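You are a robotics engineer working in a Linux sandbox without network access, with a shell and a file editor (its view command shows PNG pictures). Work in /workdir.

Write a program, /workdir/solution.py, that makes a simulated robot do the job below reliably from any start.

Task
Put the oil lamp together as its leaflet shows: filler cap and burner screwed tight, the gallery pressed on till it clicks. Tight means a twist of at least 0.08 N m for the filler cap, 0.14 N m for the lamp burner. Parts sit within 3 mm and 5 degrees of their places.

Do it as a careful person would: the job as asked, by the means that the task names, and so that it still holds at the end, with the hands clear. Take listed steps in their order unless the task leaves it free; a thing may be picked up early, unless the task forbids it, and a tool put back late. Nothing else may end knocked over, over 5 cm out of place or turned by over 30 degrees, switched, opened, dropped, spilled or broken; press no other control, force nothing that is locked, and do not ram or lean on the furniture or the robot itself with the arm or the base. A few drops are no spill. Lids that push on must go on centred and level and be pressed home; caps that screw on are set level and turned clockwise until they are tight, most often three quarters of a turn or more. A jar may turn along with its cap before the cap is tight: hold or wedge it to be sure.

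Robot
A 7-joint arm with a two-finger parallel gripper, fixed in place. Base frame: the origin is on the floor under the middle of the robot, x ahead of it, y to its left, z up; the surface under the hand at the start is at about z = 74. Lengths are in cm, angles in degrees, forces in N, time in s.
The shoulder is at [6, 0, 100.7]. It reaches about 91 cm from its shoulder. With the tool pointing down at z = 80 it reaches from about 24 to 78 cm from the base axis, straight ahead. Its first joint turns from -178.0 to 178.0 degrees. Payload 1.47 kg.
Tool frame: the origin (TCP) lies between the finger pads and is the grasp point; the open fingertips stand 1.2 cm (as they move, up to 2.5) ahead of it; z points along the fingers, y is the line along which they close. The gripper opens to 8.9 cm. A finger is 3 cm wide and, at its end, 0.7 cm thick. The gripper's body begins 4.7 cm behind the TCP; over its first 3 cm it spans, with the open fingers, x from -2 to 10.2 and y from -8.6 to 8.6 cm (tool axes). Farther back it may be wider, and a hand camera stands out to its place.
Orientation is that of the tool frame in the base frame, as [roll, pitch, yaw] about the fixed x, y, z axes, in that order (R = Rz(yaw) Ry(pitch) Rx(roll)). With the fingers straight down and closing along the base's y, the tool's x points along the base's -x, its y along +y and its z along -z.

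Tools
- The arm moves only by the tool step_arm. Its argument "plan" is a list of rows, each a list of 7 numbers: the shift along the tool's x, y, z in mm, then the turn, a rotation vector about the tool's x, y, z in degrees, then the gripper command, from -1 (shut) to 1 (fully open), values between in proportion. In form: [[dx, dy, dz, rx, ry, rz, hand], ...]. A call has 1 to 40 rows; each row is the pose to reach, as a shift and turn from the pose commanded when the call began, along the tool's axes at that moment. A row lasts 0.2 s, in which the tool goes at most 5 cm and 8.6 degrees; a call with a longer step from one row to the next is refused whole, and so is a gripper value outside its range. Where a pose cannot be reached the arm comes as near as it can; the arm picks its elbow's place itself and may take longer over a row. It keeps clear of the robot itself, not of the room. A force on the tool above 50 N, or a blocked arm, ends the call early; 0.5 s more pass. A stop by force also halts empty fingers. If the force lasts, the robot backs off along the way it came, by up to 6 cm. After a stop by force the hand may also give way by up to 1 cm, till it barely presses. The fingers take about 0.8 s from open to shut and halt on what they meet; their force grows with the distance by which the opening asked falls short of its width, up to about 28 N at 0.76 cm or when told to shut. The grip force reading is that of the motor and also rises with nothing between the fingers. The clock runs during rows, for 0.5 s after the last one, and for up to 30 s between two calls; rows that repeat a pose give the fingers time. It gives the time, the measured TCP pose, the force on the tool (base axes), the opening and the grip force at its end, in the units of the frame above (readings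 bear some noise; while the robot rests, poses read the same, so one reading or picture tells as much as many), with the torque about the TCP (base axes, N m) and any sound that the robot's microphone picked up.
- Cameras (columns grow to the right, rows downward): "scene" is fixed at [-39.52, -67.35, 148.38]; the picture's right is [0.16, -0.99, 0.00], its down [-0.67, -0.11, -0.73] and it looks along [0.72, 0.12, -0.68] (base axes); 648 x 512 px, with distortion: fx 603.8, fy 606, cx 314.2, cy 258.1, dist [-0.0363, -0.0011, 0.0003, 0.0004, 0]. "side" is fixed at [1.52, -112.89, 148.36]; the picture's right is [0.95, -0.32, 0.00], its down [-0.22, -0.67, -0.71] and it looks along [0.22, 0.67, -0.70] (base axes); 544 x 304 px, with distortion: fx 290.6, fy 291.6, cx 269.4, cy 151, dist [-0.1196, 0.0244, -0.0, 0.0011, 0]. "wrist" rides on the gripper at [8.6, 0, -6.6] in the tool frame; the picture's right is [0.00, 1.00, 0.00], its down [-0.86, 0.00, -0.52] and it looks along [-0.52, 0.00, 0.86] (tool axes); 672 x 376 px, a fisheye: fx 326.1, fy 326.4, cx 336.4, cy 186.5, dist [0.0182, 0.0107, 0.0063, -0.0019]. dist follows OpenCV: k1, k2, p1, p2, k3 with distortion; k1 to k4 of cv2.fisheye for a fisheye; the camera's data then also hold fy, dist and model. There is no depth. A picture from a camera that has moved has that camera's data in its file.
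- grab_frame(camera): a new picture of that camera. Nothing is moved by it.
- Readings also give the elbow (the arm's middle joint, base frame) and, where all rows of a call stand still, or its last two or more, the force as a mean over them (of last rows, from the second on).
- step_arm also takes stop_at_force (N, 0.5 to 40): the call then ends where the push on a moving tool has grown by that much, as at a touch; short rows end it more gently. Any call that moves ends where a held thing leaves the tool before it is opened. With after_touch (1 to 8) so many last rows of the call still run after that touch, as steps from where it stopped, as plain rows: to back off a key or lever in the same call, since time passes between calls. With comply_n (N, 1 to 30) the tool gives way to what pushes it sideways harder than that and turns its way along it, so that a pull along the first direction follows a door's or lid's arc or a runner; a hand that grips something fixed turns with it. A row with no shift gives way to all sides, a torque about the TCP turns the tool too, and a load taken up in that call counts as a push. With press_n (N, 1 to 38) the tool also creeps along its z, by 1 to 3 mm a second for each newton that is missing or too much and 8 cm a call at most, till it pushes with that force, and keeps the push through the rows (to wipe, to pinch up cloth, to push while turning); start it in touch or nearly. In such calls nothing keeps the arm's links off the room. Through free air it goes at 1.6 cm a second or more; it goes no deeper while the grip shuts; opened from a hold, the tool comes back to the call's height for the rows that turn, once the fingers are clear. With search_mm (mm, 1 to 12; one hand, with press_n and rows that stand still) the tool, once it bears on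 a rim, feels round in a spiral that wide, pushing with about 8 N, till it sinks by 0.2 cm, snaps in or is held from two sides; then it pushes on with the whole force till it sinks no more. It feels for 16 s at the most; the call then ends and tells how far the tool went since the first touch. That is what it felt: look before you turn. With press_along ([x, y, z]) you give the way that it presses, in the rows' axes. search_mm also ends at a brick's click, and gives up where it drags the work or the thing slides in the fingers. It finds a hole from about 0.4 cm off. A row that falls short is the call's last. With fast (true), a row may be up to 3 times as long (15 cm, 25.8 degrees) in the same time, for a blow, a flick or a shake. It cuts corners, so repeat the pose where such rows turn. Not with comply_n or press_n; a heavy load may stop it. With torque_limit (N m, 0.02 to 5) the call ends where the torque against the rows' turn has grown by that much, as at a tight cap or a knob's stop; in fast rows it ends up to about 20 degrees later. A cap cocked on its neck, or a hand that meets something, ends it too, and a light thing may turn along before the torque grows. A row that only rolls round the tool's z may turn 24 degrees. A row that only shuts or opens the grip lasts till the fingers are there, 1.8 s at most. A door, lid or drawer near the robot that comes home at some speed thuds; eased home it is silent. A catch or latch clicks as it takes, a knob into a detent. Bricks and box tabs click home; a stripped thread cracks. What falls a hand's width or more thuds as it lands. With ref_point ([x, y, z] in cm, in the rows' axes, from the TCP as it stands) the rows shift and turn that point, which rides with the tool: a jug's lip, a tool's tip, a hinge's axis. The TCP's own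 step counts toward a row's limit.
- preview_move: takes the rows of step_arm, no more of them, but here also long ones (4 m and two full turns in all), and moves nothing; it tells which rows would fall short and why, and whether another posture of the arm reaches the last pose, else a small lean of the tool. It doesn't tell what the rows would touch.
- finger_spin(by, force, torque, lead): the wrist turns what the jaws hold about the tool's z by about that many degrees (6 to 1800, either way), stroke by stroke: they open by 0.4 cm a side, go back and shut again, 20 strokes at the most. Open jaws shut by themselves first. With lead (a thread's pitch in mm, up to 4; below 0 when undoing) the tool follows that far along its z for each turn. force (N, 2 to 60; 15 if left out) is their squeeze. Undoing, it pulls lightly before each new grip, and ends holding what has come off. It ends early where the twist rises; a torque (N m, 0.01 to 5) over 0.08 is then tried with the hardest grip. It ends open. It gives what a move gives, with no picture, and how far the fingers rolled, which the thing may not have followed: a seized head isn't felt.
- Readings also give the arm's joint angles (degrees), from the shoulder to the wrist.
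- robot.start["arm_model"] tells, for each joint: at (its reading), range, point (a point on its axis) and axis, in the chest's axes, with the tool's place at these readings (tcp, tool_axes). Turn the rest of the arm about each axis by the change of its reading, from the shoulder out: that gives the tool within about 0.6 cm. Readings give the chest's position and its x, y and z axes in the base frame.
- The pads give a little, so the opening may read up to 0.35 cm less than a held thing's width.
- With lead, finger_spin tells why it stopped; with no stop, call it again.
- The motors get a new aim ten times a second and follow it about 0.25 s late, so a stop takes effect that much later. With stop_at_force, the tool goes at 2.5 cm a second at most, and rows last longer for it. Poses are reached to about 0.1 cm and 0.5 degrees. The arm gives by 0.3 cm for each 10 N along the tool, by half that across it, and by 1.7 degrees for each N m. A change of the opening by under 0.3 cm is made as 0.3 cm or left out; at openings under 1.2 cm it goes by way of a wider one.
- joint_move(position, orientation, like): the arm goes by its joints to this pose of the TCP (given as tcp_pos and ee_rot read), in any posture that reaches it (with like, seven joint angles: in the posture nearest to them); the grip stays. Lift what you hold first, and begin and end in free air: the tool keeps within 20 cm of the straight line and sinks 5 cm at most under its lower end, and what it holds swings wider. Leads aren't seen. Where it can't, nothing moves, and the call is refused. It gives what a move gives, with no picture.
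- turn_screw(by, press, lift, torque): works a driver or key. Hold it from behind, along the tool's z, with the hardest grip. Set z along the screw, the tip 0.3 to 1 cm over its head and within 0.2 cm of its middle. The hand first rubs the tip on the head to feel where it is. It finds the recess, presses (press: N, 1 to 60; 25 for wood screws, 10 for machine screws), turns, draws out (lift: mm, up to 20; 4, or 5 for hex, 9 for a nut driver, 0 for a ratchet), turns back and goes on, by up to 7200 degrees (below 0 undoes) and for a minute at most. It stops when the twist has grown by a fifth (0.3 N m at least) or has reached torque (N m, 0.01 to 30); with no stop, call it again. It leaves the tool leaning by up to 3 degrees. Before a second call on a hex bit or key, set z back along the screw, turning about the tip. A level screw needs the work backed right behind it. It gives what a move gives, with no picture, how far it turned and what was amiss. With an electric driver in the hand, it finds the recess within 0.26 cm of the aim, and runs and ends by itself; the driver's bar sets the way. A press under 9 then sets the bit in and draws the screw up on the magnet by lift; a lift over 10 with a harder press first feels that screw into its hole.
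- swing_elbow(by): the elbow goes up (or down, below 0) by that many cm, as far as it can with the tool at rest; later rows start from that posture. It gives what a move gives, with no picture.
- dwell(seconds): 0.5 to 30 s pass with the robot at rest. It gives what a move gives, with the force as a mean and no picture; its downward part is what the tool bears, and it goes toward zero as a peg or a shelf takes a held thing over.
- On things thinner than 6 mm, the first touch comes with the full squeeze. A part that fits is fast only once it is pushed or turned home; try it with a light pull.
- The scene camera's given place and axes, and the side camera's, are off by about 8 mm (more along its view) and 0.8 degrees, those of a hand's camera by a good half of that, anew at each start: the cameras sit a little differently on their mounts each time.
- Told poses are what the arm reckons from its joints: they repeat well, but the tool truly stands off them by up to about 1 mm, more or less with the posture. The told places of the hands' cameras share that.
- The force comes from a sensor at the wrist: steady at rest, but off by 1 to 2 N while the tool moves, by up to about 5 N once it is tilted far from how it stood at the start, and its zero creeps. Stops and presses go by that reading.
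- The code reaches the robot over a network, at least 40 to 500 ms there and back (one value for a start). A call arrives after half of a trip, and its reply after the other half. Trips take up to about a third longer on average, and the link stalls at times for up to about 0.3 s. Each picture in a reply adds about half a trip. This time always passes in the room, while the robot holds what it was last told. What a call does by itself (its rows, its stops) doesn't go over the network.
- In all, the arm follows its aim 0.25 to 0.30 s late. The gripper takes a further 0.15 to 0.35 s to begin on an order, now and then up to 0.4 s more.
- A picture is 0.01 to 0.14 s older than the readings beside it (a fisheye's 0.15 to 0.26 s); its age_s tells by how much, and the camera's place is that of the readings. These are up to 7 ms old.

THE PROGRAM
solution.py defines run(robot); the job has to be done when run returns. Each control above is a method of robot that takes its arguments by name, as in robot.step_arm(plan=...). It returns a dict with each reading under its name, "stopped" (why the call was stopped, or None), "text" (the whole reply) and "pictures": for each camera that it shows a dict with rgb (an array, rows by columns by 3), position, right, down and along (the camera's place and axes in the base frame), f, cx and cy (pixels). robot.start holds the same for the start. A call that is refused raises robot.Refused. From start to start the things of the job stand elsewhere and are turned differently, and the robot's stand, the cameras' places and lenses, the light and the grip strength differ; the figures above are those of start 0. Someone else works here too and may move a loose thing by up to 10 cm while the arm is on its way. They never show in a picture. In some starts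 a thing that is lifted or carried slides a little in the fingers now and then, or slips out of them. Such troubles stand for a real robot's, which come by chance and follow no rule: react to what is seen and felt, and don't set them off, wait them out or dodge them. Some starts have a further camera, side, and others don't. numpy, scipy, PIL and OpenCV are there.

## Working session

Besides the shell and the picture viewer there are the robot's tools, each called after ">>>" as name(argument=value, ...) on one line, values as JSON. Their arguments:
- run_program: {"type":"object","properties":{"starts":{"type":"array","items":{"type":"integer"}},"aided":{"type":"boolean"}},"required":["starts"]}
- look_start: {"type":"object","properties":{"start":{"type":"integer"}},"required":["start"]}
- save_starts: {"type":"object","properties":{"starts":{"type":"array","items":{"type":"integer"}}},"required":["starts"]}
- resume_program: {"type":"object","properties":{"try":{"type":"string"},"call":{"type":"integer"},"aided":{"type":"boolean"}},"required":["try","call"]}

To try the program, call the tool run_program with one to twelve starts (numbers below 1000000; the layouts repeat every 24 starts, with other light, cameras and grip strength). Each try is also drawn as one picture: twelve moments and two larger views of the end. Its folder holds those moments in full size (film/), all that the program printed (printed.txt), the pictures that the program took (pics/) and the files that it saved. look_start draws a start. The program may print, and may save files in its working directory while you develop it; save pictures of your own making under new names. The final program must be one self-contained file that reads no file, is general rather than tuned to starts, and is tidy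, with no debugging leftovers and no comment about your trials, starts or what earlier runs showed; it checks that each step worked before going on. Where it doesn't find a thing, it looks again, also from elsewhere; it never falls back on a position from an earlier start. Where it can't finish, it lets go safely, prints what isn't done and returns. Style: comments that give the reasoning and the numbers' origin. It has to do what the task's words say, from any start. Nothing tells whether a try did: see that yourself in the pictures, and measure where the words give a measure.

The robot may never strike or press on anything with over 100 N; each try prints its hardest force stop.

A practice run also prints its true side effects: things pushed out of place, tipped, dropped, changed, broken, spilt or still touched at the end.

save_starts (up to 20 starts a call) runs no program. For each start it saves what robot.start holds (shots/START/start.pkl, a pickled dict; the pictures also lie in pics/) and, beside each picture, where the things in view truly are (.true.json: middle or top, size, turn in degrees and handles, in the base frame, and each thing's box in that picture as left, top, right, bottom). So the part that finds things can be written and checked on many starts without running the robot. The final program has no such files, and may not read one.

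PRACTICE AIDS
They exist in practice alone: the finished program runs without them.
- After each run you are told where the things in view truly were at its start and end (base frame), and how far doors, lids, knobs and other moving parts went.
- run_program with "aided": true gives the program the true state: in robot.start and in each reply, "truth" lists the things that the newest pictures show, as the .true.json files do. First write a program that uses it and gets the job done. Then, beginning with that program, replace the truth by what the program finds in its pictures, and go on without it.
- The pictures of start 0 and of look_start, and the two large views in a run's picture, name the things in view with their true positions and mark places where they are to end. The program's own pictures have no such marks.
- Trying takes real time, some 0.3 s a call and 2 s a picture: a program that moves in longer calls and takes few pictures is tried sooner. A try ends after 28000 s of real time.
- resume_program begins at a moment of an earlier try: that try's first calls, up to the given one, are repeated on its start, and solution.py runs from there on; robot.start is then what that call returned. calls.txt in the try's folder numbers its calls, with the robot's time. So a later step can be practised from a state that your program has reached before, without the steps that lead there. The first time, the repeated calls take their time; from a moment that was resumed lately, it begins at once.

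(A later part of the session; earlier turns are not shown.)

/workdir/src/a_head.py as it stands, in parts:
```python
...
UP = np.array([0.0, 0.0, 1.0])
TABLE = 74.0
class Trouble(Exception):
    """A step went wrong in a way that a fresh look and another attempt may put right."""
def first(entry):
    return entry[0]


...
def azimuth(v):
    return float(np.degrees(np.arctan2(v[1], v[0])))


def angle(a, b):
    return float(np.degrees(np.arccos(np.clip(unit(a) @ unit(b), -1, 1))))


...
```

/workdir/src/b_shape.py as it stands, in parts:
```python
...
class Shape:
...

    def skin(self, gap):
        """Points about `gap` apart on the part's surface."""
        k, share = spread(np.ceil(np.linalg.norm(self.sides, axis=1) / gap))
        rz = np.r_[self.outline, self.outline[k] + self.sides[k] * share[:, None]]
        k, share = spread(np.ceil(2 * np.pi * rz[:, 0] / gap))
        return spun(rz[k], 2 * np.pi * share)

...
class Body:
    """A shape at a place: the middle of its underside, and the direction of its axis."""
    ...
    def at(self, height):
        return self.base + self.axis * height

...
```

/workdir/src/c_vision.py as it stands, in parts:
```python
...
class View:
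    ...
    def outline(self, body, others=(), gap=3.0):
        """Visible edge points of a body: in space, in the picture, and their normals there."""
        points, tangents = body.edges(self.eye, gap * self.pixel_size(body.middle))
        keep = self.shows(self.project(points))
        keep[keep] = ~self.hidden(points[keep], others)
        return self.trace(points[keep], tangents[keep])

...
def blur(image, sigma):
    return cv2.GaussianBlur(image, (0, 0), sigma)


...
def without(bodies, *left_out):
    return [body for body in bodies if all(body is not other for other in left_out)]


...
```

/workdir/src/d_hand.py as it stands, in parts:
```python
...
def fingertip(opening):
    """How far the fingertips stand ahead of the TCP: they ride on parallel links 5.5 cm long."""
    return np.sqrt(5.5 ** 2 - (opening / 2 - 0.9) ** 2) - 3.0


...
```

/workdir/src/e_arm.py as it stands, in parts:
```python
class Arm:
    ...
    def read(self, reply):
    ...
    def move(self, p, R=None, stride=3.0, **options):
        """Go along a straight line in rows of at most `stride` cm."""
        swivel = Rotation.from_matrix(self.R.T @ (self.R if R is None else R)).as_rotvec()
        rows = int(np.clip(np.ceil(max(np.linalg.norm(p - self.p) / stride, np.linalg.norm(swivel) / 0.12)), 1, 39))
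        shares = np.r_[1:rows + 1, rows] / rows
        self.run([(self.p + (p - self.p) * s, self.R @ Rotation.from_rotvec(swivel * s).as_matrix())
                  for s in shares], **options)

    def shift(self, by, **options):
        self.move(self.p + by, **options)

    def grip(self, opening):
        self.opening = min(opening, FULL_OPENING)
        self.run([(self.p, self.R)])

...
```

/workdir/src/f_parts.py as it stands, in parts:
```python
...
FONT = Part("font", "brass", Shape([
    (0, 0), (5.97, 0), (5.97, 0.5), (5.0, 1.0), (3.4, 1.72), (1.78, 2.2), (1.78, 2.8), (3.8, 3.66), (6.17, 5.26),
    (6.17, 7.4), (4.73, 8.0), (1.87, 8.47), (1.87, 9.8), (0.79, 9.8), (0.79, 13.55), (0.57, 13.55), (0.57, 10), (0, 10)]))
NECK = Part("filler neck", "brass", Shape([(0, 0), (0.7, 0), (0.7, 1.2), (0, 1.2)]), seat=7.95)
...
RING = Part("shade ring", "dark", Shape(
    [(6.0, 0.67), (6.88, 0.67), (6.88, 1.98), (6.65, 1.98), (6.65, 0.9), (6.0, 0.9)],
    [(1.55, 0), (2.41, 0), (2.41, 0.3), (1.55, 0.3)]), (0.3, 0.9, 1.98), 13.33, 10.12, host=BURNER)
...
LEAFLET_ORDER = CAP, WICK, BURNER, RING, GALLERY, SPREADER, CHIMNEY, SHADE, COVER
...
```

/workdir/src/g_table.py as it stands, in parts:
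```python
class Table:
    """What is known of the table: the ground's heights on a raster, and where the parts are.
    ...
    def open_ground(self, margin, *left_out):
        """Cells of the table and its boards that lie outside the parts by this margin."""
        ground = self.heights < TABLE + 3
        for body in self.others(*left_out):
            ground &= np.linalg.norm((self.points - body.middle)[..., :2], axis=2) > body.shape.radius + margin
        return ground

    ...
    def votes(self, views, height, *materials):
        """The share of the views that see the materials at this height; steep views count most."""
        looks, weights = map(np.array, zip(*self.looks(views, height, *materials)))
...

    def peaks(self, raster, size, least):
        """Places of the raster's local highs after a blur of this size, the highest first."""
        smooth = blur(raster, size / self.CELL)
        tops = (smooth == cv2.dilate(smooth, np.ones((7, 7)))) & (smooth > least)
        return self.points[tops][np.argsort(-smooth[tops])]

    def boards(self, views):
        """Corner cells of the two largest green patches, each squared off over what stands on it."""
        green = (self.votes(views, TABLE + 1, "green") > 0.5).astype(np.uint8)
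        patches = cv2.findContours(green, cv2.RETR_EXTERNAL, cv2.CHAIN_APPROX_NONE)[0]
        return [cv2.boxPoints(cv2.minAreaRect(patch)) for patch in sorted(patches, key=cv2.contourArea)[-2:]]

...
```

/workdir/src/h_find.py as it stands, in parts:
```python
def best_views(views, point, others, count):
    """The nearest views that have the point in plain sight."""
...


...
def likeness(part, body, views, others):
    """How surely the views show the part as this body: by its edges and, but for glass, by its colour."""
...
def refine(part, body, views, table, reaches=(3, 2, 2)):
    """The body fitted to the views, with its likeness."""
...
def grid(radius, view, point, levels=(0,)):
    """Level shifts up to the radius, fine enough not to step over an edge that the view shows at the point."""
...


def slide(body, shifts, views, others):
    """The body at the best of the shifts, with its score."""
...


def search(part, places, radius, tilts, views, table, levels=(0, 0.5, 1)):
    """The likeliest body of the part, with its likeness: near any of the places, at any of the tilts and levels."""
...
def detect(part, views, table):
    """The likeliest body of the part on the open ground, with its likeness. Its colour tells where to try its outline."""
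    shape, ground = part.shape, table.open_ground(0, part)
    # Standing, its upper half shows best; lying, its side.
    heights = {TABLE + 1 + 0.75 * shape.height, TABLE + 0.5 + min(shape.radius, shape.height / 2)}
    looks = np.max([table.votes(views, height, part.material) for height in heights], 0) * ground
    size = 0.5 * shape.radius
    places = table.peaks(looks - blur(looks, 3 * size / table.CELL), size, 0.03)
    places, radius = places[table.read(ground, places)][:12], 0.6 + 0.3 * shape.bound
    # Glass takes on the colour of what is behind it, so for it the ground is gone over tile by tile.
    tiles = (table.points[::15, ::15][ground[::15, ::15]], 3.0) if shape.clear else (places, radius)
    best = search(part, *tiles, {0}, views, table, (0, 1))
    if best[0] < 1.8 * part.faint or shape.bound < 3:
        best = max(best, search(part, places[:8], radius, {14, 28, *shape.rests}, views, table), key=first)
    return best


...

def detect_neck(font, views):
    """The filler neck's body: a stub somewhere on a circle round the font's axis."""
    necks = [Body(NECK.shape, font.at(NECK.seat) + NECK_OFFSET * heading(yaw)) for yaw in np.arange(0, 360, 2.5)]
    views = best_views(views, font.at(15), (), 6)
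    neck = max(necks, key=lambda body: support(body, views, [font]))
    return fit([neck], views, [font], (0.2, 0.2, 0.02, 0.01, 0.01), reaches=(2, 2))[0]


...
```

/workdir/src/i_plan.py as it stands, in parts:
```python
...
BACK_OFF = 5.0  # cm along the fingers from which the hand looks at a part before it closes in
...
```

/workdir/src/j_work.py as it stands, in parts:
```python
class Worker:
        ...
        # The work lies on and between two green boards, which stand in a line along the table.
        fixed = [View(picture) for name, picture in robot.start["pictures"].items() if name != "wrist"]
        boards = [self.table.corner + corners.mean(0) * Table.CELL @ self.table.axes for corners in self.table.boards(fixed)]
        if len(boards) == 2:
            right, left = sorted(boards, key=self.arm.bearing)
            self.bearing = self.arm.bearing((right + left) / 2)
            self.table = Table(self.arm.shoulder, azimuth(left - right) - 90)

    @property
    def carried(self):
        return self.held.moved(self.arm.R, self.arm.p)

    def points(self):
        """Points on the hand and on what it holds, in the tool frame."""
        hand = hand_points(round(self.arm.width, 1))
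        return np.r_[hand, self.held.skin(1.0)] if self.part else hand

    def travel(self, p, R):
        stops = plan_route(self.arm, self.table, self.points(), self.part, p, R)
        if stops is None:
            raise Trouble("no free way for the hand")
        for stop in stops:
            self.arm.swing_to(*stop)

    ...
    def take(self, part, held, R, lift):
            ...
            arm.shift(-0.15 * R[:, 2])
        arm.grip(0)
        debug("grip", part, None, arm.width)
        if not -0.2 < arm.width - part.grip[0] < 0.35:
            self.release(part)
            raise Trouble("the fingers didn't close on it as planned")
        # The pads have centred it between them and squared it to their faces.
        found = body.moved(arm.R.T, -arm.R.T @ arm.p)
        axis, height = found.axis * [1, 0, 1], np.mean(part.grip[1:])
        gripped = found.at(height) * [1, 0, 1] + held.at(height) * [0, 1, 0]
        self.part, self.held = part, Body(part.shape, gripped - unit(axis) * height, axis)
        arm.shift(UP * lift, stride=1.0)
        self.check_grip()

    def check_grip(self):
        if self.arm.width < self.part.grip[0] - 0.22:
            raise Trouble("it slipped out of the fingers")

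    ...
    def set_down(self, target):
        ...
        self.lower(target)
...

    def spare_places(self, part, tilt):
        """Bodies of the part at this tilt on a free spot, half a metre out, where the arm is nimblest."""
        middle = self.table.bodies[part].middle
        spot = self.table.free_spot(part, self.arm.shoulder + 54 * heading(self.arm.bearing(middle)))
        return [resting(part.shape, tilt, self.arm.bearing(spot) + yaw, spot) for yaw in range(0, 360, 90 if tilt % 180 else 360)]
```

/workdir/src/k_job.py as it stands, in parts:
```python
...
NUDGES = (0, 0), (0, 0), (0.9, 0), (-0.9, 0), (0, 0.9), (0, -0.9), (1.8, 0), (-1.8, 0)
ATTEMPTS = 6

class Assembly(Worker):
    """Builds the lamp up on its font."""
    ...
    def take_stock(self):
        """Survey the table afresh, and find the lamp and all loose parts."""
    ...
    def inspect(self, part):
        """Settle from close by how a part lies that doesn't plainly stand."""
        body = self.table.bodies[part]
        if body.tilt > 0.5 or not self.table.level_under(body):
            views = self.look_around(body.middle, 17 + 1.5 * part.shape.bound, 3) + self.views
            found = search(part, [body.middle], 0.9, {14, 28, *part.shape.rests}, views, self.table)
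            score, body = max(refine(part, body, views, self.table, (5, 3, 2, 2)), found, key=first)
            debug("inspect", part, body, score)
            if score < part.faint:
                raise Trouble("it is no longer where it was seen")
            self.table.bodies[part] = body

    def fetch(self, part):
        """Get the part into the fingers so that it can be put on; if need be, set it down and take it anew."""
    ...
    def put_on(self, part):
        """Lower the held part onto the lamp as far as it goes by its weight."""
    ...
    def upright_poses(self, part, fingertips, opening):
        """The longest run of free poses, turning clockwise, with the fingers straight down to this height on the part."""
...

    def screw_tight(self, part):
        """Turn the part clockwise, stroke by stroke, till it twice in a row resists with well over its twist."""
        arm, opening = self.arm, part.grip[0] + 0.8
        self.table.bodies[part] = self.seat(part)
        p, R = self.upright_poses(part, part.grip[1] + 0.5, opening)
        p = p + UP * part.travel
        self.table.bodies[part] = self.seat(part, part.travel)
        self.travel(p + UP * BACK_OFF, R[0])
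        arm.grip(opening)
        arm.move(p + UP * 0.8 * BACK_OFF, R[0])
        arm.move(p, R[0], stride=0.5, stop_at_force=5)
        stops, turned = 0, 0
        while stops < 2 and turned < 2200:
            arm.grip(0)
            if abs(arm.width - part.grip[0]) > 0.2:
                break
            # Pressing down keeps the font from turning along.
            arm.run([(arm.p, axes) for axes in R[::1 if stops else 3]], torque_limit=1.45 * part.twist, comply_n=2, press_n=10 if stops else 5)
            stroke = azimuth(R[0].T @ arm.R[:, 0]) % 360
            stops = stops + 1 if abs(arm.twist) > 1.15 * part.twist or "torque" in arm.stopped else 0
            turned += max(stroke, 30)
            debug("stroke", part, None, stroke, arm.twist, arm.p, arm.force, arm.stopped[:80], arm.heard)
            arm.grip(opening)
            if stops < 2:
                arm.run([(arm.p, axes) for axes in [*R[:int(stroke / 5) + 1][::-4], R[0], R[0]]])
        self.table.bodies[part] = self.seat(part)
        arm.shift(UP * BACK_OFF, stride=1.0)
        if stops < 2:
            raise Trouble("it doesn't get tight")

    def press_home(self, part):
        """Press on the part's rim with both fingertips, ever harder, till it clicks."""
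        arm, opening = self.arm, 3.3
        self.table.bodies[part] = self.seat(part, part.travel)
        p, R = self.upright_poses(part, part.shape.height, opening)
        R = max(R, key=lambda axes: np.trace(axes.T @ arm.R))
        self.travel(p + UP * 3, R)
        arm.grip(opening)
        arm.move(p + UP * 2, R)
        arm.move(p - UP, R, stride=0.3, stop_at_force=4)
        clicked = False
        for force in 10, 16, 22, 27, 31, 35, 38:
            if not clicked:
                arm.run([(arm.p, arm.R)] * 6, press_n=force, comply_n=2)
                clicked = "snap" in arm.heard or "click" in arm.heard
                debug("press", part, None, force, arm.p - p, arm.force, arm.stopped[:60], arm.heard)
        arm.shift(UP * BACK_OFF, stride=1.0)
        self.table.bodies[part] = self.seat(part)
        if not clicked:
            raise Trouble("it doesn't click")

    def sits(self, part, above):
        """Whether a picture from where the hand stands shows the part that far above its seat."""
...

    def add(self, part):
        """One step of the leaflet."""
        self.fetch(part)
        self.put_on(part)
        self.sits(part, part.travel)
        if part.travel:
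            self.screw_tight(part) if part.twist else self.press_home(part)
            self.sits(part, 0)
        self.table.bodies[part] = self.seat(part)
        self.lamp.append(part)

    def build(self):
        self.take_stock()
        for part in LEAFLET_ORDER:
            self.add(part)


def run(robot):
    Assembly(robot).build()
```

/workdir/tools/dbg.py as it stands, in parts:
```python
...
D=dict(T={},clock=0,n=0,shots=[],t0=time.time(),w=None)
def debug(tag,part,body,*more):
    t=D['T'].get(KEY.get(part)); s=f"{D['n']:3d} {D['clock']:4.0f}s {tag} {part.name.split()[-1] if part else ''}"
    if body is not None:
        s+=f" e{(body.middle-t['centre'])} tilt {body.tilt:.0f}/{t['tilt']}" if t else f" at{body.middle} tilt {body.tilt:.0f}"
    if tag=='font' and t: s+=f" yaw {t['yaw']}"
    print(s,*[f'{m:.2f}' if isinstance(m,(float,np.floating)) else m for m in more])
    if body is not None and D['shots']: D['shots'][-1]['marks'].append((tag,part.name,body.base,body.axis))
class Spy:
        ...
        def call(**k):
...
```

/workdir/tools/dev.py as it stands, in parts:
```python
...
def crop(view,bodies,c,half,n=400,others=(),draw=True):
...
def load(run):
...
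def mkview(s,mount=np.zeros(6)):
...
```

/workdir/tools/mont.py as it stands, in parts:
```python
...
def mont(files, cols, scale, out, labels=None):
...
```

>>> run_program(starts=[1], aided=true)

```text
start 1: the program ran to its end; ended at 391 s after 186 calls; force stops 2, the hardest at 50 N; side effects: none; picture: runs/022_start1/film.png
truly, at the start (base frame, cm): lamp font middle [65.9, -4.7, 80.8], turned -162.0 degrees; tube wick middle [73.4, 13.8, 77.0], turned 68.0 degrees; shade ring middle [71.1, 29.6, 75.9], turned 86.0 degrees; flame spreader middle [51.7, 22.6, 76.7], turned 163.0 degrees; lamp chimney middle [51.3, -37.4, 82.2], turned 69.0 degrees; lamp shade middle [71.3, -25.5, 79.5], turned -20.0 degrees; dust cover middle [67.2, -42.6, 76.4], turned 97.0 degrees; filler cap middle [57.5, 26.0, 75.9], turned 156.0 degrees; lamp burner middle [51.8, 33.6, 77.3], turned 118.0 degrees; chimney gallery middle [64.7, 14.2, 76.5], turned -81.0 degrees; burner board middle [62.6, 23.2, 75.3], turned -95.0 degrees
truly, at the end (base frame, cm): lamp font middle [65.7, -4.8, 80.8], turned -162.0 degrees; tube wick middle [65.7, -4.8, 85.8], turned 52.0 degrees; shade ring middle [71.1, 29.6, 75.9], turned 86.0 degrees; flame spreader middle [51.7, 22.6, 76.7], turned 163.0 degrees; lamp chimney middle [51.3, -37.4, 82.2], turned 69.0 degrees; lamp shade middle [71.3, -25.5, 79.5], turned -20.0 degrees; dust cover middle [67.2, -42.6, 76.4], turned 97.0 degrees; filler cap middle [61.2, -6.2, 83.1], turned -140.0 degrees; lamp burner middle [65.7, -4.8, 85.5], turned -85.0 degrees; chimney gallery middle [64.7, 14.2, 76.5], turned -81.0 degrees; shade board middle [63.7, -32.2, 74.5], turned -93.0 degrees; burner board middle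 [62.6, 23.2, 75.3], turned -95.0 degrees; treat puzzle leaflet middle [91.9, 20.0, 87.3], turned -90.0 degrees; oil lamp leaflet middle [91.5, -31.5, 87.3], turned -89.0 degrees
0 0.28 [-0.05  0.03 -0.01] 0.45
128  243s held burner e[-0.06 -0.14  0.07] tilt 1/1 0.25 [0.   0.01 0.01] 0.55
128  243s sight font e[ 0.04 -0.05 -0.03] tilt 0/0 0.33 [ 0.06 -0.01  0.  ]
128  243s host font e[ 0.05 -0.05 -0.03] tilt 0/0 0.33 [0.01 0.   0.  ]
131  246s held burner e[-0.12 -0.1  -0.  ] tilt 0/0 0.25 [ 0.01 -0.02 -0.01] 0.50
131  246s sight font e[ 0.05 -0.05 -0.03] tilt 0/0 0.33 [ 0. -0.  0.]
131  246s host font e[ 0.06 -0.04 -0.03] tilt 0/0 0.33 [0.01 0.   0.  ]
133  250s lower burner e[-0.04 -0.02 -0.03] tilt 0/0 3.19 [-0.5 -0.1 -0.9] stopped in row 4: the force on
135  251s held burner e[-0.13 -0.05 -0.02] tilt 0/0 0.24 [-0.02  0.03  0.  ] 0.49
135  251s sight font e[ 0.03 -0.06 -0.03] tilt 0/0 0.32 [-0.03 -0.02  0.  ]
135  251s host font e[ 0.03 -0.06 -0.03] tilt 0/0 0.32 [ 0. -0.  0.]
137  257s lower burner e[-0.1  -0.03 -0.  ] tilt 0/0 0.02 [-1.2  0.1 -2.5] stopped in row 14: the force o
140  260s sight font e[ 0.03 -0.09 -0.03] tilt 0/0 0.36 [-0.   -0.03  0.  ]
140  260s host font e[ 0.03 -0.09 -0.03] tilt 0/0 0.36 [-0.  0.  0.]
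140  260s sits burner e[-0.04 -0.09  0.04] tilt 1/0 0.21 [-0.1  -0.    0.06] 0.59
147  278s stroke burner 239.92 0.03 [65.74 -4.69 87.48] [0.3 1.6 4.2]  
151  289s stroke burner 240.22 0.03 [65.6  -4.91 87.09] [-3.6 -0.5  5.4]  
155  301s stroke burner 239.92 0.02 [65.66 -4.85 87.06] [ 0.  -0.5  4.7]  
159  313s stroke burner 239.72 0.03 [65.67 -4.82 87.06] [-1.3 -0.4  6.2]  
163  324s stroke burner 239.92 0.03 [65.72 -4.77 87.06] [-0.9  1.2  5.7]  
167  336s stroke burner 239.92 0.02 [65.72 -4.78 87.07] [-0.5  0.9  4.9]  
171  348s stroke burner 239.62 0.03 [65.67 -4.77 87.06] [0.5 0.4 4.7]  
175  360s stroke burner 239.92 0.01 [65.7  -4.76 87.04] [1.6 0.2 2.9]  
179  372s stroke burner 239.82 0.02 [65.72 -4.75 87.02] [-1.2  1.1  5.3]  
183  383s stroke burner 240.12 0.03 [65.65 -4.82 87.02] [-1.6  0.2  5.9]  
Traceback (most recent call last):
  File "solution.py", line 1422, in run
    try: _run(Spy(robot))
         ~~~~^^^^^^^^^^^^
  File "solution.py", line 1390, in run
    Assembly(robot).build()
    ~~~~~~~~~~~~~~~~~~~~~^^
  File "solution.py", line 1386, in build
    self.add(part)
    ~~~~~~~~^^^^^^
  File "solution.py", line 1378, in add
    self.screw_tight(part) if part.twist else self.press_home(part)
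    ~~~~~~~~~~~~~~~~^^^^^^
  File "solution.py", line 1338, in screw_tight
    raise Trouble("it doesn't get tight")
<run_path>.Trouble: it doesn't get tight

END 186 calls 30 pics 495 s real 46 cpu
```

```bash
cd /workdir; head -62 runs/022_start1/printed.txt | cut -c1-170; wc -l src/*; awk '{print $1,$2,$4}' runs/022_start1/calls.txt | sed -n 1,30p | tr '\n' ';'
```

```text
 31   45s font font e[ 0.02  0.03 -0.03] tilt 0/0 yaw -162.0 0.39 -160.75 0.26 [ 0.1  -0.28  0.02 -0.    0.    0.  ]
 31   45s detect shade e[0.05 0.02 0.05] tilt 0/0 0.41
 31   45s detect ring e[0.23 0.55 0.44] tilt 9/0 0.21
 31   45s detect burner e[0.02 0.05 0.06] tilt 0/0 0.40
 31   45s detect gallery e[ 0.06  0.02 -0.  ] tilt 0/0 0.42
 31   45s detect cover e[ 0.11 -0.04  0.05] tilt 0/0 0.41
 31   45s detect wick e[0.05 0.   0.03] tilt 0/0 0.52
 31   45s detect spreader e[0.04 0.01 0.01] tilt 0/0 0.37
 31   45s detect cap e[ 0.03  0.01 -0.01] tilt 0/0 0.51
 31   45s detect chimney e[ 0.07 -0.08 -0.03] tilt 0/0 0.21
 31   45s plan cap True 10.00 [-0.14  0.    2.98] 10.00
 35   82s hover cap e[-0.06 -0.15 -0.01] tilt 0/0 0.31
 38   88s grip cap 2.21
 40   90s held cap e[-0.05 -0.17 -0.05] tilt 1/1 0.40 [-0.01  0.07 -0.01] 0.72
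 44   95s held cap e[-0.07 -0.05  0.06] tilt 0/1 0.31 [ 0.03 -0.01 -0.  ] 0.35
 44   95s sight font e[-0.09 -0.04 -0.03] tilt 0/0 0.34 [-0.11 -0.07 -0.  ]
 44   95s host neck at[61.32 -6.22 82.53] tilt 0 0.16 [-0.02  0.08  0.  ]
 47   98s held cap e[-0.11 -0.1  -0.01] tilt 0/1 0.30 [-0.   -0.   -0.01] 0.28
 47   98s sight font e[-0.1  -0.03 -0.03] tilt 0/0 0.34 [-0.01  0.01 -0.  ]
 47   98s host neck at[61.32 -6.2  82.53] tilt 0 0.17 [0.01 0.01 0.  ]
 49  102s lower cap e[-0.12 -0.11  0.06] tilt 0/0 -0.14 [-0.1  0.   0.6] stopped in row 5: the force on
 52  105s sight font e[ 0.03 -0.04 -0.03] tilt 0/0 0.34 [ 0.02 -0.01 -0.  ]
 52  105s host neck at[61.35 -6.21 82.53] tilt 0 0.00 [0. 0. 0.]
 52  105s sits cap e[-0.05 -0.1  -0.01] tilt 1/0 0.26 [ 0.02  0.01 -0.11] 0.86
 58  118s stroke cap 89.80 0.02 [61.31 -6.1  85.53] [-1.   0.9  4. ]  
 62  126s stroke cap 89.50 0.02 [61.21 -6.1  85.22] [-2.1  0.4  4.9]  
 66  134s stroke cap 89.50 0.02 [61.18 -6.07 84.89] [2.5 1.5 1.7]  
 70  142s stroke cap 90.10 0.06 [61.13 -6.1  84.84] [-3.9  0.3  6.4]  
      stopped 71 stopped in row 1: the force on the tool passed its limit at 50 N (the readings are from after the stop); the commanded pose is now the measured one
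 74  150s stroke cap 90.20 0.02 [61.26 -6.17 84.9 ] [ 0.3 -1.   3.5]  
 78  158s stroke cap 89.90 0.04 [61.07 -6.15 84.83] [-3.3  0.8  5.6]  
      stopped 79 stopped in row 1: the force on the tool passed its limit at 50 N (the readings are from after the stop); the commanded pose is now the measured one
 82  166s stroke cap 89.50 0.05 [61.21 -6.21 84.87] [-0.2 -0.9  4.4]  
 86  173s stroke cap 6.90 0.01 [61.14 -6.32 84.9 ] [ 0.2 -1.2  0.9] stopped in row 3: the torque grew by the amount asked; the commanded pose is now 
 90  178s stroke cap 0.40 0.01 [61.16 -6.26 84.92] [-0.8  0.5  0.2] stopped in row 3: the torque grew by the amount asked; the commanded pose is now 
 93  182s sight font e[ 0.   -0.04 -0.03] tilt 0/0 0.43 [-0.12 -0.1  -0.  ]
 93  182s host neck at[61.22 -6.31 82.53] tilt 0 0.00 [0. 0. 0.]
 93  182s sits cap e[ 0.02 -0.07  0.04] tilt 1/0 0.30 [-0.    0.06  0.04] 1.13
 93  182s plan wick True 10.00 [-0.52  0.    3.75] 10.00
 98  191s hover wick e[ 0.01 -0.09  0.04] tilt 0/0 0.44
101  197s grip wick 2.28
103  199s held wick e[ 0.02 -0.11  0.08] tilt 1/0 0.33 [0.03 0.05 0.02] 0.59
106  204s held wick e[ 0.04 -0.1   0.09] tilt 0/1 0.32 [-0.04 -0.    0.03] 0.45
106  204s sight font e[-0.03 -0.01 -0.03] tilt 0/0 0.32 [-0.03  0.03 -0.  ]
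106  204s host font e[-0.03 -0.01 -0.03] tilt 0/0 0.32 [-0.  0. -0.]
109  208s held wick e[-0.05 -0.13 -0.05] tilt 1/1 0.39 [-0.03  0.05  0.01] 0.80
109  208s sight font e[-0.03 -0.04 -0.03] tilt 0/0 0.33 [ 0.01 -0.04 -0.  ]
109  208s host font e[-0.03 -0.05 -0.03] tilt 0/0 0.33 [ 0. -0. -0.]
111  214s lower wick e[-0.02 -0.06 -0.  ] tilt 0/0 -0.00 [0.1 0.4 0.3] stopped in row 17: the force o
114  217s sight font e[-0.02 -0.03 -0.03] tilt 0/0 0.35 [ 0.01  0.02 -0.  ]
114  217s host font e[-0.01 -0.03 -0.03] tilt 0/0 0.37 [ 0. -0. -0.]
114  217s sits wick e[ 0.04 -0.07  0.02] tilt 0/0 0.42 [ 0.05 -0.03  0.03] 0.35
114  217s plan burner True 0.00 [0.   0.   4.43] 0.00
119  229s hover burner e[-0.02 -0.07  0.03] tilt 0/0 0.35
122  235s grip burner 2.92
124  237s held burner e[-0.06 -0.13 -0.  ] tilt 0/0 0.28 [-0.05  0.03 -0.01] 0.45
128  243s held burner e[-0.06 -0.14  0.07] tilt 1/1 0.25 [0.   0.01 0.01] 0.55
128  243s sight font e[ 0.04 -0.05 -0.03] tilt 0/0 0.33 [ 0.06 -0.01  0.  ]
128  243s host font e[ 0.05 -0.05 -0.03] tilt 0/0 0.33 [0.01 0.   0.  ]
131  246s held burner e[-0.12 -0.1  -0.  ] tilt 0/0 0.25 [ 0.01 -0.02 -0.01] 0.50
131  246s sight font e[ 0.05 -0.05 -0.03] tilt 0/0 0.33 [ 0. -0.  0.]
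131  246s host font e[ 0.06 -0.04 -0.03] tilt 0/0 0.33 [0.01 0.   0.  ]
   52 src/a_head.py
  140 src/b_shape.py
  225 src/c_vision.py
   66 src/d_hand.py
  108 src/e_arm.py
   55 src/f_parts.py
  111 src/g_table.py
  133 src/h_find.py
  109 src/i_plan.py
  148 src/j_work.py
  243 src/k_job.py
 1390 total
1 1.0 step_arm;2 3.5 joint_move;3 6.1 joint_move;4 6.4 grab_frame;5 9.0 joint_move;6 9.3 grab_frame;7 11.8 joint_move;8 12.2 grab_frame;9 13.9 joint_move;10 14.2 grab_frame;11 16.0 joint_move;12 16.3 grab_frame;13 18.0 joint_move;14 18.4 grab_frame;15 20.1 joint_move;16 20.5 grab_frame;17 22.4 joint_move;18 22.7 grab_frame;19 25.2 joint_move;20 25.5 grab_frame;21 27.4 step_arm;22 30.4 joint_move;23 30.7 grab_frame;24 33.8 joint_move;25 36.7 joint_move;26 37.0 grab_frame;27 40.2 joint_move;28 40.5 grab_frame;29 42.8 joint_move;30 44.9 joint_move;
```

```bash
cd /workdir; cat > tools/ov.py <<'E'
# usage: ov.py run:call[:half] ...   overlay of the fitted bodies on the program's pictures
exec(open('/workdir/tools/dev.py').read())
PARTS={p.name:p for p in (FONT,NECK,*LEAFLET_ORDER)}
def getlog(run,cache={}):
    if run not in cache: cache[run]=pickle.load(open(glob.glob(f'/workdir/runs/{run}/log.pkl')[0],'rb'))
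    return cache[run]
if __name__=='__main__' and sys.argv[0].endswith('ov.py'):
  ims=[]; N=int(os.environ.get('N',420))
  for a in sys.argv[1:]:
    run,n,*half=a.split(':'); L=getlog(run); s=[s for s in L['shots'] if s['n']<=int(n)][-1]; v=mkview(s,L['mount'])
    B={k:Body(PARTS[k].shape,*b) for k,b in s['bodies'].items()}
    for tag,k,b,ax in s['marks']: B[k]=Body(PARTS[k].shape,b,ax)
    if half and half[0]=='f': 
        im=s['pic']['rgb'][:,:,::-1].copy()
        for b in B.values():
            for x,y in v.outline(b,without(B.values(),b))[1]: im[int(round(y)),int(round(x))]=(255,0,255)
        ims.append(im); continue
    m=[x for x in s['marks'] if x[0] not in('sight','host')][0]; c=B[m[1]]
    ims.append(crop(v,list(B.values()),c.middle-c.axis*c.shape.height*0.3,float(half[0]) if half else 1.6*c.shape.bound+0.5,n=N,draw=not os.environ.get('RAW')))
    print(a,'cam heading',round(azimuth(s['R'][:,0])),'tilt',round(angle(s['R'][:,2],-UP)))
  mont(ims,int(os.environ.get('C',3)),1,'/workdir/v/a.png')
E
python3 tools/ov.py 022_start1:{35,47,109,131,135,140}
```

```text
022_start1:35 cam heading 33 tilt 10
022_start1:47 cam heading 0 tilt 9
022_start1:109 cam heading 0 tilt 10
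022_start1:131 cam heading 0 tilt 0
022_start1:135 cam heading 0 tilt 0
022_start1:140 cam heading 0 tilt 0
```

View /workdir/v/a.png

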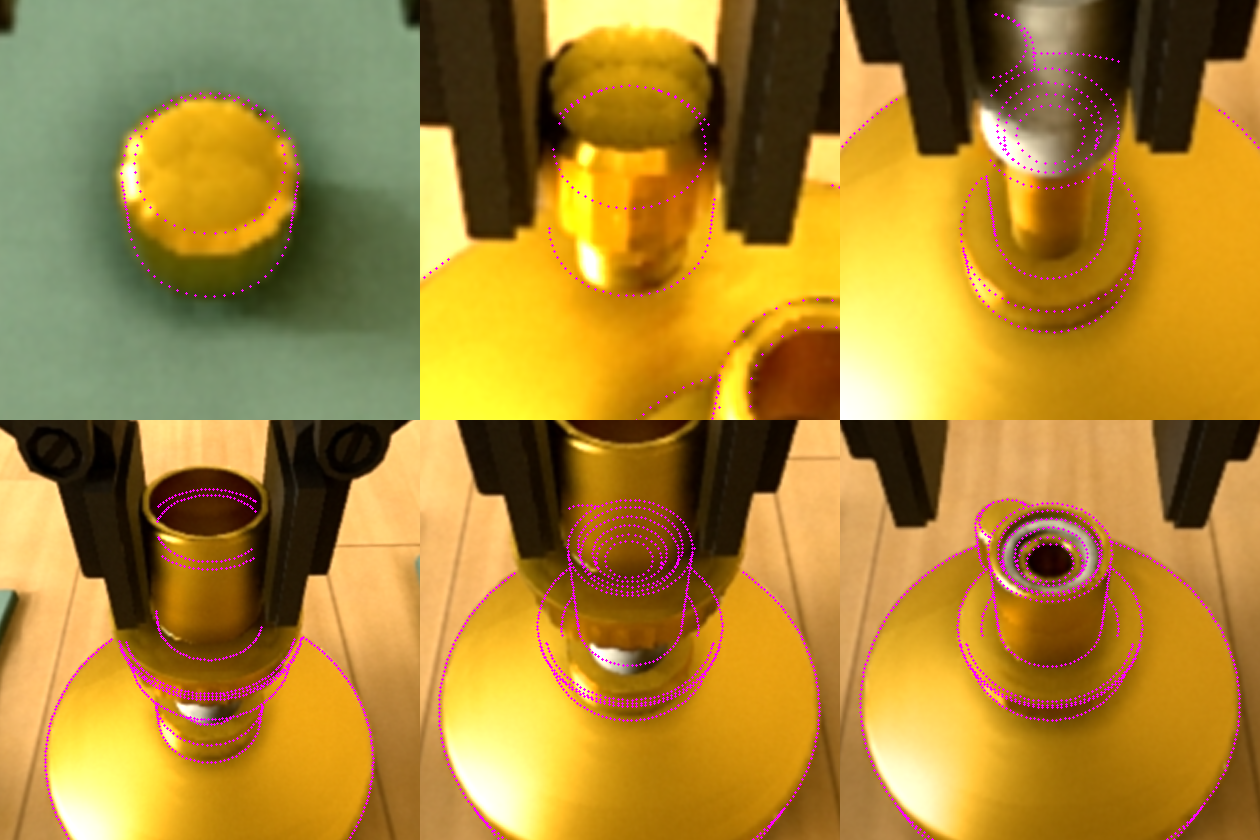

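```bash
cd /workdir; sed -i "s/for tag,k,b,ax in s\['marks'\]: B\[k\]/for tag,k,b,ax in s['marks'][::-1]: B[k]/" tools/ov.py
cat >> tools/ov.py <<'E'
def scene(run,n0,n1):
    L=getlog(run); S=[s for s in L['shots'] if n0<=s['n']<=n1]; V=[mkview(s,L['mount']) for s in S]
    C=Table(np.array([6.,0,0]),azimuth(L['axes'][1])); C.heights=L['heights'].astype(float); T={}
    for s in S: T.update(s['truth'])
    return L,S,V,C,T
E
cat > tools/t1.py <<'E'
exec(open('/workdir/tools/ov.py').read())
L,S,V,C,T=scene('022_start1',0,31); C.bodies[FONT]=Body(FONT.shape,S[-1]['bodies']['font'][0])
c=np.array(T['shade ring']['centre']); b=Body(RING.shape,np.r_[c[:2],75])
print(len(V),refine(RING,b,V,C)[0],[ (lambda r:(r[0],r[1].middle,r[1].tilt))(r) for r in [search(RING,[c],2.7,{0},V,C,(0,1)),detect(RING,V,C)]])
looks=np.max([C.votes(V,h,'dark') for h in (76.5,75.5)],0)*C.open_ground(0); print(C.peaks(looks-blur(looks,3*3.44/.4),3.44,.03)[:5],c)
mont([cv2.cvtColor((looks*255).astype(np.uint8),8)[::-1,::-1],cv2.cvtColor(np.clip((C.heights-74)*30,0,255).astype(np.uint8),8)[::-1,::-1]]+[crop(v,[b],c,9,n=250) for v in best_views(V,c,[],4)],3,1,'v/a.png')
E
python3 tools/t1.py
```

```text
13 0.3812355343750615 [(np.float64(0.3812355343750615), array([71.131, 29.65 , 75.957]), 0.001066702278922504), (np.float64(0.221898662793163), array([71.333, 30.282, 75.738]), 0.0006169753770922489)]
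[[ 20.781   8.589   0.   ]
 [ 21.073  -2.607   0.   ]
 [ 72.556  33.151   0.   ]
 [ 21.638 -24.2     0.   ]
 [ 73.367 -28.449   0.   ]] [71.1 29.6 75.9]
```

View /workdir/v/a.png

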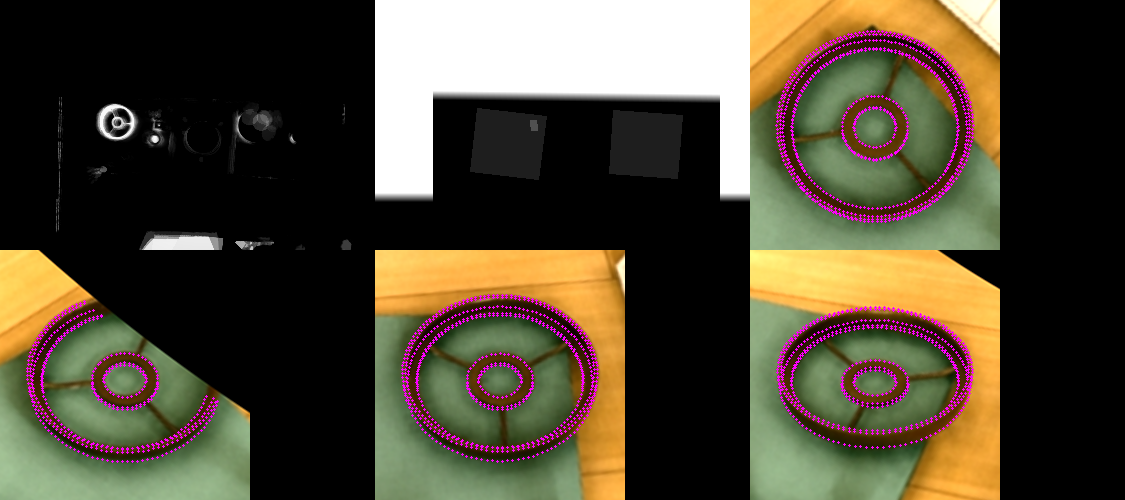

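```bash
cd /workdir; python3 - <<'E'
p='/workdir/src/g_table.py'; s=open(p).read()
a=s.index('    def peaks'); b=s.index('    def boards')
s=s[:a]+'''    def peaks(self, raster, pattern, radius):
        """Places where the raster best matches a round pattern, a function of the radius, the best first."""
        reach = int(radius / self.CELL)
        radii = np.hypot(*np.mgrid[-reach:reach + 1, -reach:reach + 1]) * self.CELL
        inner, whole = pattern(radii), radii <= radius
        match = blur(cv2.filter2D(raster, -1, inner / inner.sum() - whole / whole.sum()), 1)
        tops = (match == cv2.dilate(match, np.ones((7, 7)))) & (match > 0.03) & (self.heights < TABLE + 3)
        return self.points[tops][np.argsort(-match[tops])]

'''+s[b:]
open(p,'w').write(s)
p='/workdir/src/b_shape.py'; s=open(p).read()
s=s.replace('''    def skin(self, gap):
        """Points about''','''    def covers(self, radii):
        """Whether the standing part, seen from above, covers these radii."""
        return np.interp(radii, np.arange(self.gaps.shape[1]) * self.CELL, self.gaps.min(0)) < 0.2

    def skin(self, gap):
        """Points about''')
open(p,'w').write(s)
p='/workdir/src/h_find.py'; s=open(p).read()
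a=s.index('    # Standing, its upper half'); b=s.index('def detect_neck')
s=s[:a]+'''    high, low = (table.votes(views, TABLE + height, part.material) * ground
                 for height in (1 + 0.7 * shape.height, 0.5 + min(shape.radius, shape.height / 2)))
    standing = table.peaks(np.maximum(high, low), shape.covers, shape.radius + 1.6)
    lying = table.peaks(low, lambda radii: radii < 0.8 * shape.bound, 1.5 * shape.bound + 1)
    radius = 0.6 + 0.3 * shape.bound
    # Glass takes on the colour of what is behind it, so for it the ground is gone over tile by tile.
    places = (table.points[::15, ::15][ground[::15, ::15]], 3.0) if shape.clear else (standing[:12], radius)
    best = search(part, *places, {0}, views, table, (0, 1))
    if best[0] < 1.8 * part.faint or shape.bound < 3:
        places = [*standing[:3], *lying[:6]]
        best = max(best, search(part, places, radius, {14, 28, *shape.rests}, views, table), key=first)
    return best


def detect_font(views, table):
    """The font's body, under one of the largest patches of brass at the height of its belly."""
    places = table.peaks(table.votes(views, TABLE + 6, "brass"), FONT.shape.covers, 12)[:3] + UP * TABLE
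    found = [slide(Body(FONT.shape, place), grid(4, views[0], place), best_views(views, place + UP * 7, (), 5), ())[1]
             for place in places]
    return max(found, key=lambda body: likeness(FONT, body, views, ()), default=None)


'''+s[b:]
open(p,'w').write(s)

p='/workdir/src/j_work.py'; s=open(p).read()
s=s.replace("axis, height = found.axis * [1, 0, 1], np.mean(part.grip[1:])","axis, height = found.axis * [1, 0, 1], np.mean(part.grip[1:])")
s=s.replace('''    def spare_places''','''    def free_hand(self):
        """After trouble: back off, and set down whatever is still in the fingers."""
        arm, part = self.arm, self.part
        if part and not self.holding:
            self.part = self.held = None
        if self.part:
            arm.shift(UP * 2, stride=1.0, stop_at_force=8)
            tilt = min(part.shape.rests, key=lambda rest: abs(rest - self.carried.tilt))
            self.set_down(self.spare_places(part, tilt)[0])
        else:
            arm.grip(max(arm.opening, arm.width + 1))
            arm.shift(-3 * arm.R[:, 2], stride=1.0, stop_at_force=8)

    def spare_places''')
s=s.replace('''    def check_grip(self):
        if self.arm.width < self.part.grip[0] - 0.22:
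''','''    @property
    def holding(self):
        return self.arm.width > self.part.grip[0] - 0.22 and "left the tool" not in self.arm.stopped

    def check_grip(self):
        if not self.holding:
''')
open(p,'w').write(s)

p='/workdir/src/k_job.py'; s=open(p).read()
a=s.index('    def screw_tight'); b=s.index('    def press_home')
s=s[:a]+'''    def screw_tight(self, part):
        """Turn the part clockwise, stroke by stroke, till it twice in a row resists with well over its twist."""
        arm, opening = self.arm, part.grip[0] + 0.8
        # The fingertips stay clear of what is under the wall they take, or they would turn it back.
        p, R = self.upright_poses(part, part.grip[1] + 0.3, opening)
        self.travel(p + UP * BACK_OFF, R[0])
        arm.grip(opening)
        arm.move(p + UP * 0.8 * BACK_OFF, R[0])
        arm.move(p, R[0], stride=0.5, stop_at_force=5)
        stops, turned = 0, 0
        while stops < 2 and turned < 2200:
            arm.grip(0)
            if abs(arm.width - part.grip[0]) > 0.2:
                break
            # The last try is slower, and presses the font down so that it doesn't turn along.
            arm.run([(arm.p, axes) for axes in (R[:12] if stops else R[::4])],
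                    torque_limit=1.45 * part.twist, comply_n=2, press_n=10 if stops else 3)
            stroke = (azimuth(R[0].T @ arm.R[:, 0]) + 30) % 360 - 30
            stops = stops + 1 if abs(arm.twist) > 1.15 * part.twist or "torque" in arm.stopped else 0
            turned += max(stroke, 30)
            debug("stroke", part, None, stroke, arm.twist, arm.p - p, arm.force, arm.stopped[:50], arm.heard)
            arm.grip(opening)
            p = np.r_[(p + arm.p)[:2] / 2, p[2]]
            if stops < 2:
                arm.run([(p, axes) for axes in [arm.R, *R[:int(stroke / 5) + 1][::-4], R[0], R[0]]])
        self.table.bodies[part] = self.seat(part)
        arm.shift(UP * BACK_OFF, stride=1.0)
        if stops < 2:
            raise Trouble("it doesn't get tight")

'''+s[b:]
s=s.replace('''        self.table.bodies[part] = self.seat(part, part.travel)
        p, R = self.upright_poses(part, part.shape.height, opening)''','''        p, R = self.upright_poses(part, part.shape.height, opening)''')
s=s.replace('''        body = self.table.bodies[part]
        p = body.at(fingertips + fingertip(opening))''','''        body = self.table.bodies[part] = self.seat(part, part.travel)
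        p = body.at(fingertips + fingertip(opening))''')
a=s.index('    def add(self')
s=s[:a]+'''    def add(self, part):
        """One step of the leaflet, from wherever the part now is."""
        if part not in self.table.bodies:
            raise Trouble("it isn't to be seen")
        body, seat = self.table.bodies[part], self.seat(part, part.travel / 2)
        if np.linalg.norm(body.base - seat.base) > 0.25 + part.travel / 2 or body.tilt > 4:
            self.fetch(part)
            self.put_on(part)
            self.sits(part, part.travel)
        if part.travel:
            self.screw_tight(part) if part.twist else self.press_home(part)
            self.sits(part, 0)
        self.table.bodies[part] = self.seat(part)
        self.lamp.append(part)

    def build(self):
        """Do the steps in order, each with a few attempts; returns the parts that are left undone."""
        for k, part in enumerate(LEAFLET_ORDER):
            for attempt in range(ATTEMPTS):
                try:
                    if attempt:
                        self.free_hand()
                    if attempt or not k:
                        self.take_stock()
                    self.add(part)
                    break
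                except (Trouble, self.arm.robot.Refused) as trouble:
                    print(f"{part.name}: {trouble}")
            else:
                return LEAFLET_ORDER[k:]
        return ()


def run(robot):
    print(Assembly(robot).build())
'''
s=s.replace('ATTEMPTS = 6','ATTEMPTS = 2')
open(p,'w').write(s)
p='/workdir/tools/dbg.py'; s=open(p).read()
s=s.replace('''    print(s,*[f'{m:.2f}' if isinstance(m,(float,np.floating)) else m for m in more])''','''    print(s,*[f'{m:.2f}' if isinstance(m,(float,np.floating)) else m for m in more],file=LOG,flush=True)''')
s=s.replace("def debug","LOG=open('log.txt','w'); _print=print\ndef print(*a,file=None,**k):\n    _print(*a,file=LOG,flush=True)\n    if file is None and not str(a[0]).startswith('    '): _print(*a)\ndef debug",1)
open(p,'w').write(s)
E
python3 tools/build.py tools/dbg.py; export OMP_NUM_THREADS=1 OPENBLAS_NUM_THREADS=1; time python3 tools/det1.py 021_start{14,24,22,28,18,33}
```

```text
start14 sha 0.37 1s|rin 0.37 1s|bur 0.40 1s|gal 0.40 5s|cov 0.32 t30 4s|wic 0.51 2s|spr 0.29 t90 E0.6/-66 2s|cap 0.51 3s|chi 0.22 3s|
start18 sha 0.34 1s|rin 0.38 1s|bur 0.39 t21 6s|gal 0.40 5s|cov 0.44 4s|wic 0.51 2s|spr 0.37 E0.6/24 3s|cap 0.35 t180 2s|chi 0.18 7s|
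start22 sha 0.37 1s|rin 0.34 t11 9s|bur 0.41 1s|gal 0.40 5s|cov 0.43 4s|wic 0.52 2s|spr 0.36 2s|cap 0.42 t180 2s|chi 0.25 3s|
start24 sha 0.36 1s|rin 0.38 1s|bur 0.42 1s|gal 0.41 6s|cov 0.44 4s|wic 0.47 t90 2s|spr 0.34 2s|cap 0.50 3s|chi 0.16 t95 8s|
start28 sha 0.35 1s|rin 0.39 1s|bur 0.41 1s|gal 0.40 5s|cov 0.30 3s|wic 0.47 2s|spr 0.23 t78 3s|cap 0.45 E0.2/12 2s|chi 0.20 3s|
start33 sha 0.38 1s|rin 0.36 t13 6s|bur 0.41 1s|gal 0.38 5s|cov 0.42 E0.2/6 4s|wic 0.50 2s|spr 0.32 t74 3s|cap 0.39 3s|chi 0.26 3s|
real	1m28.271s
user	2m40.057s
sys	0m1.232s
```

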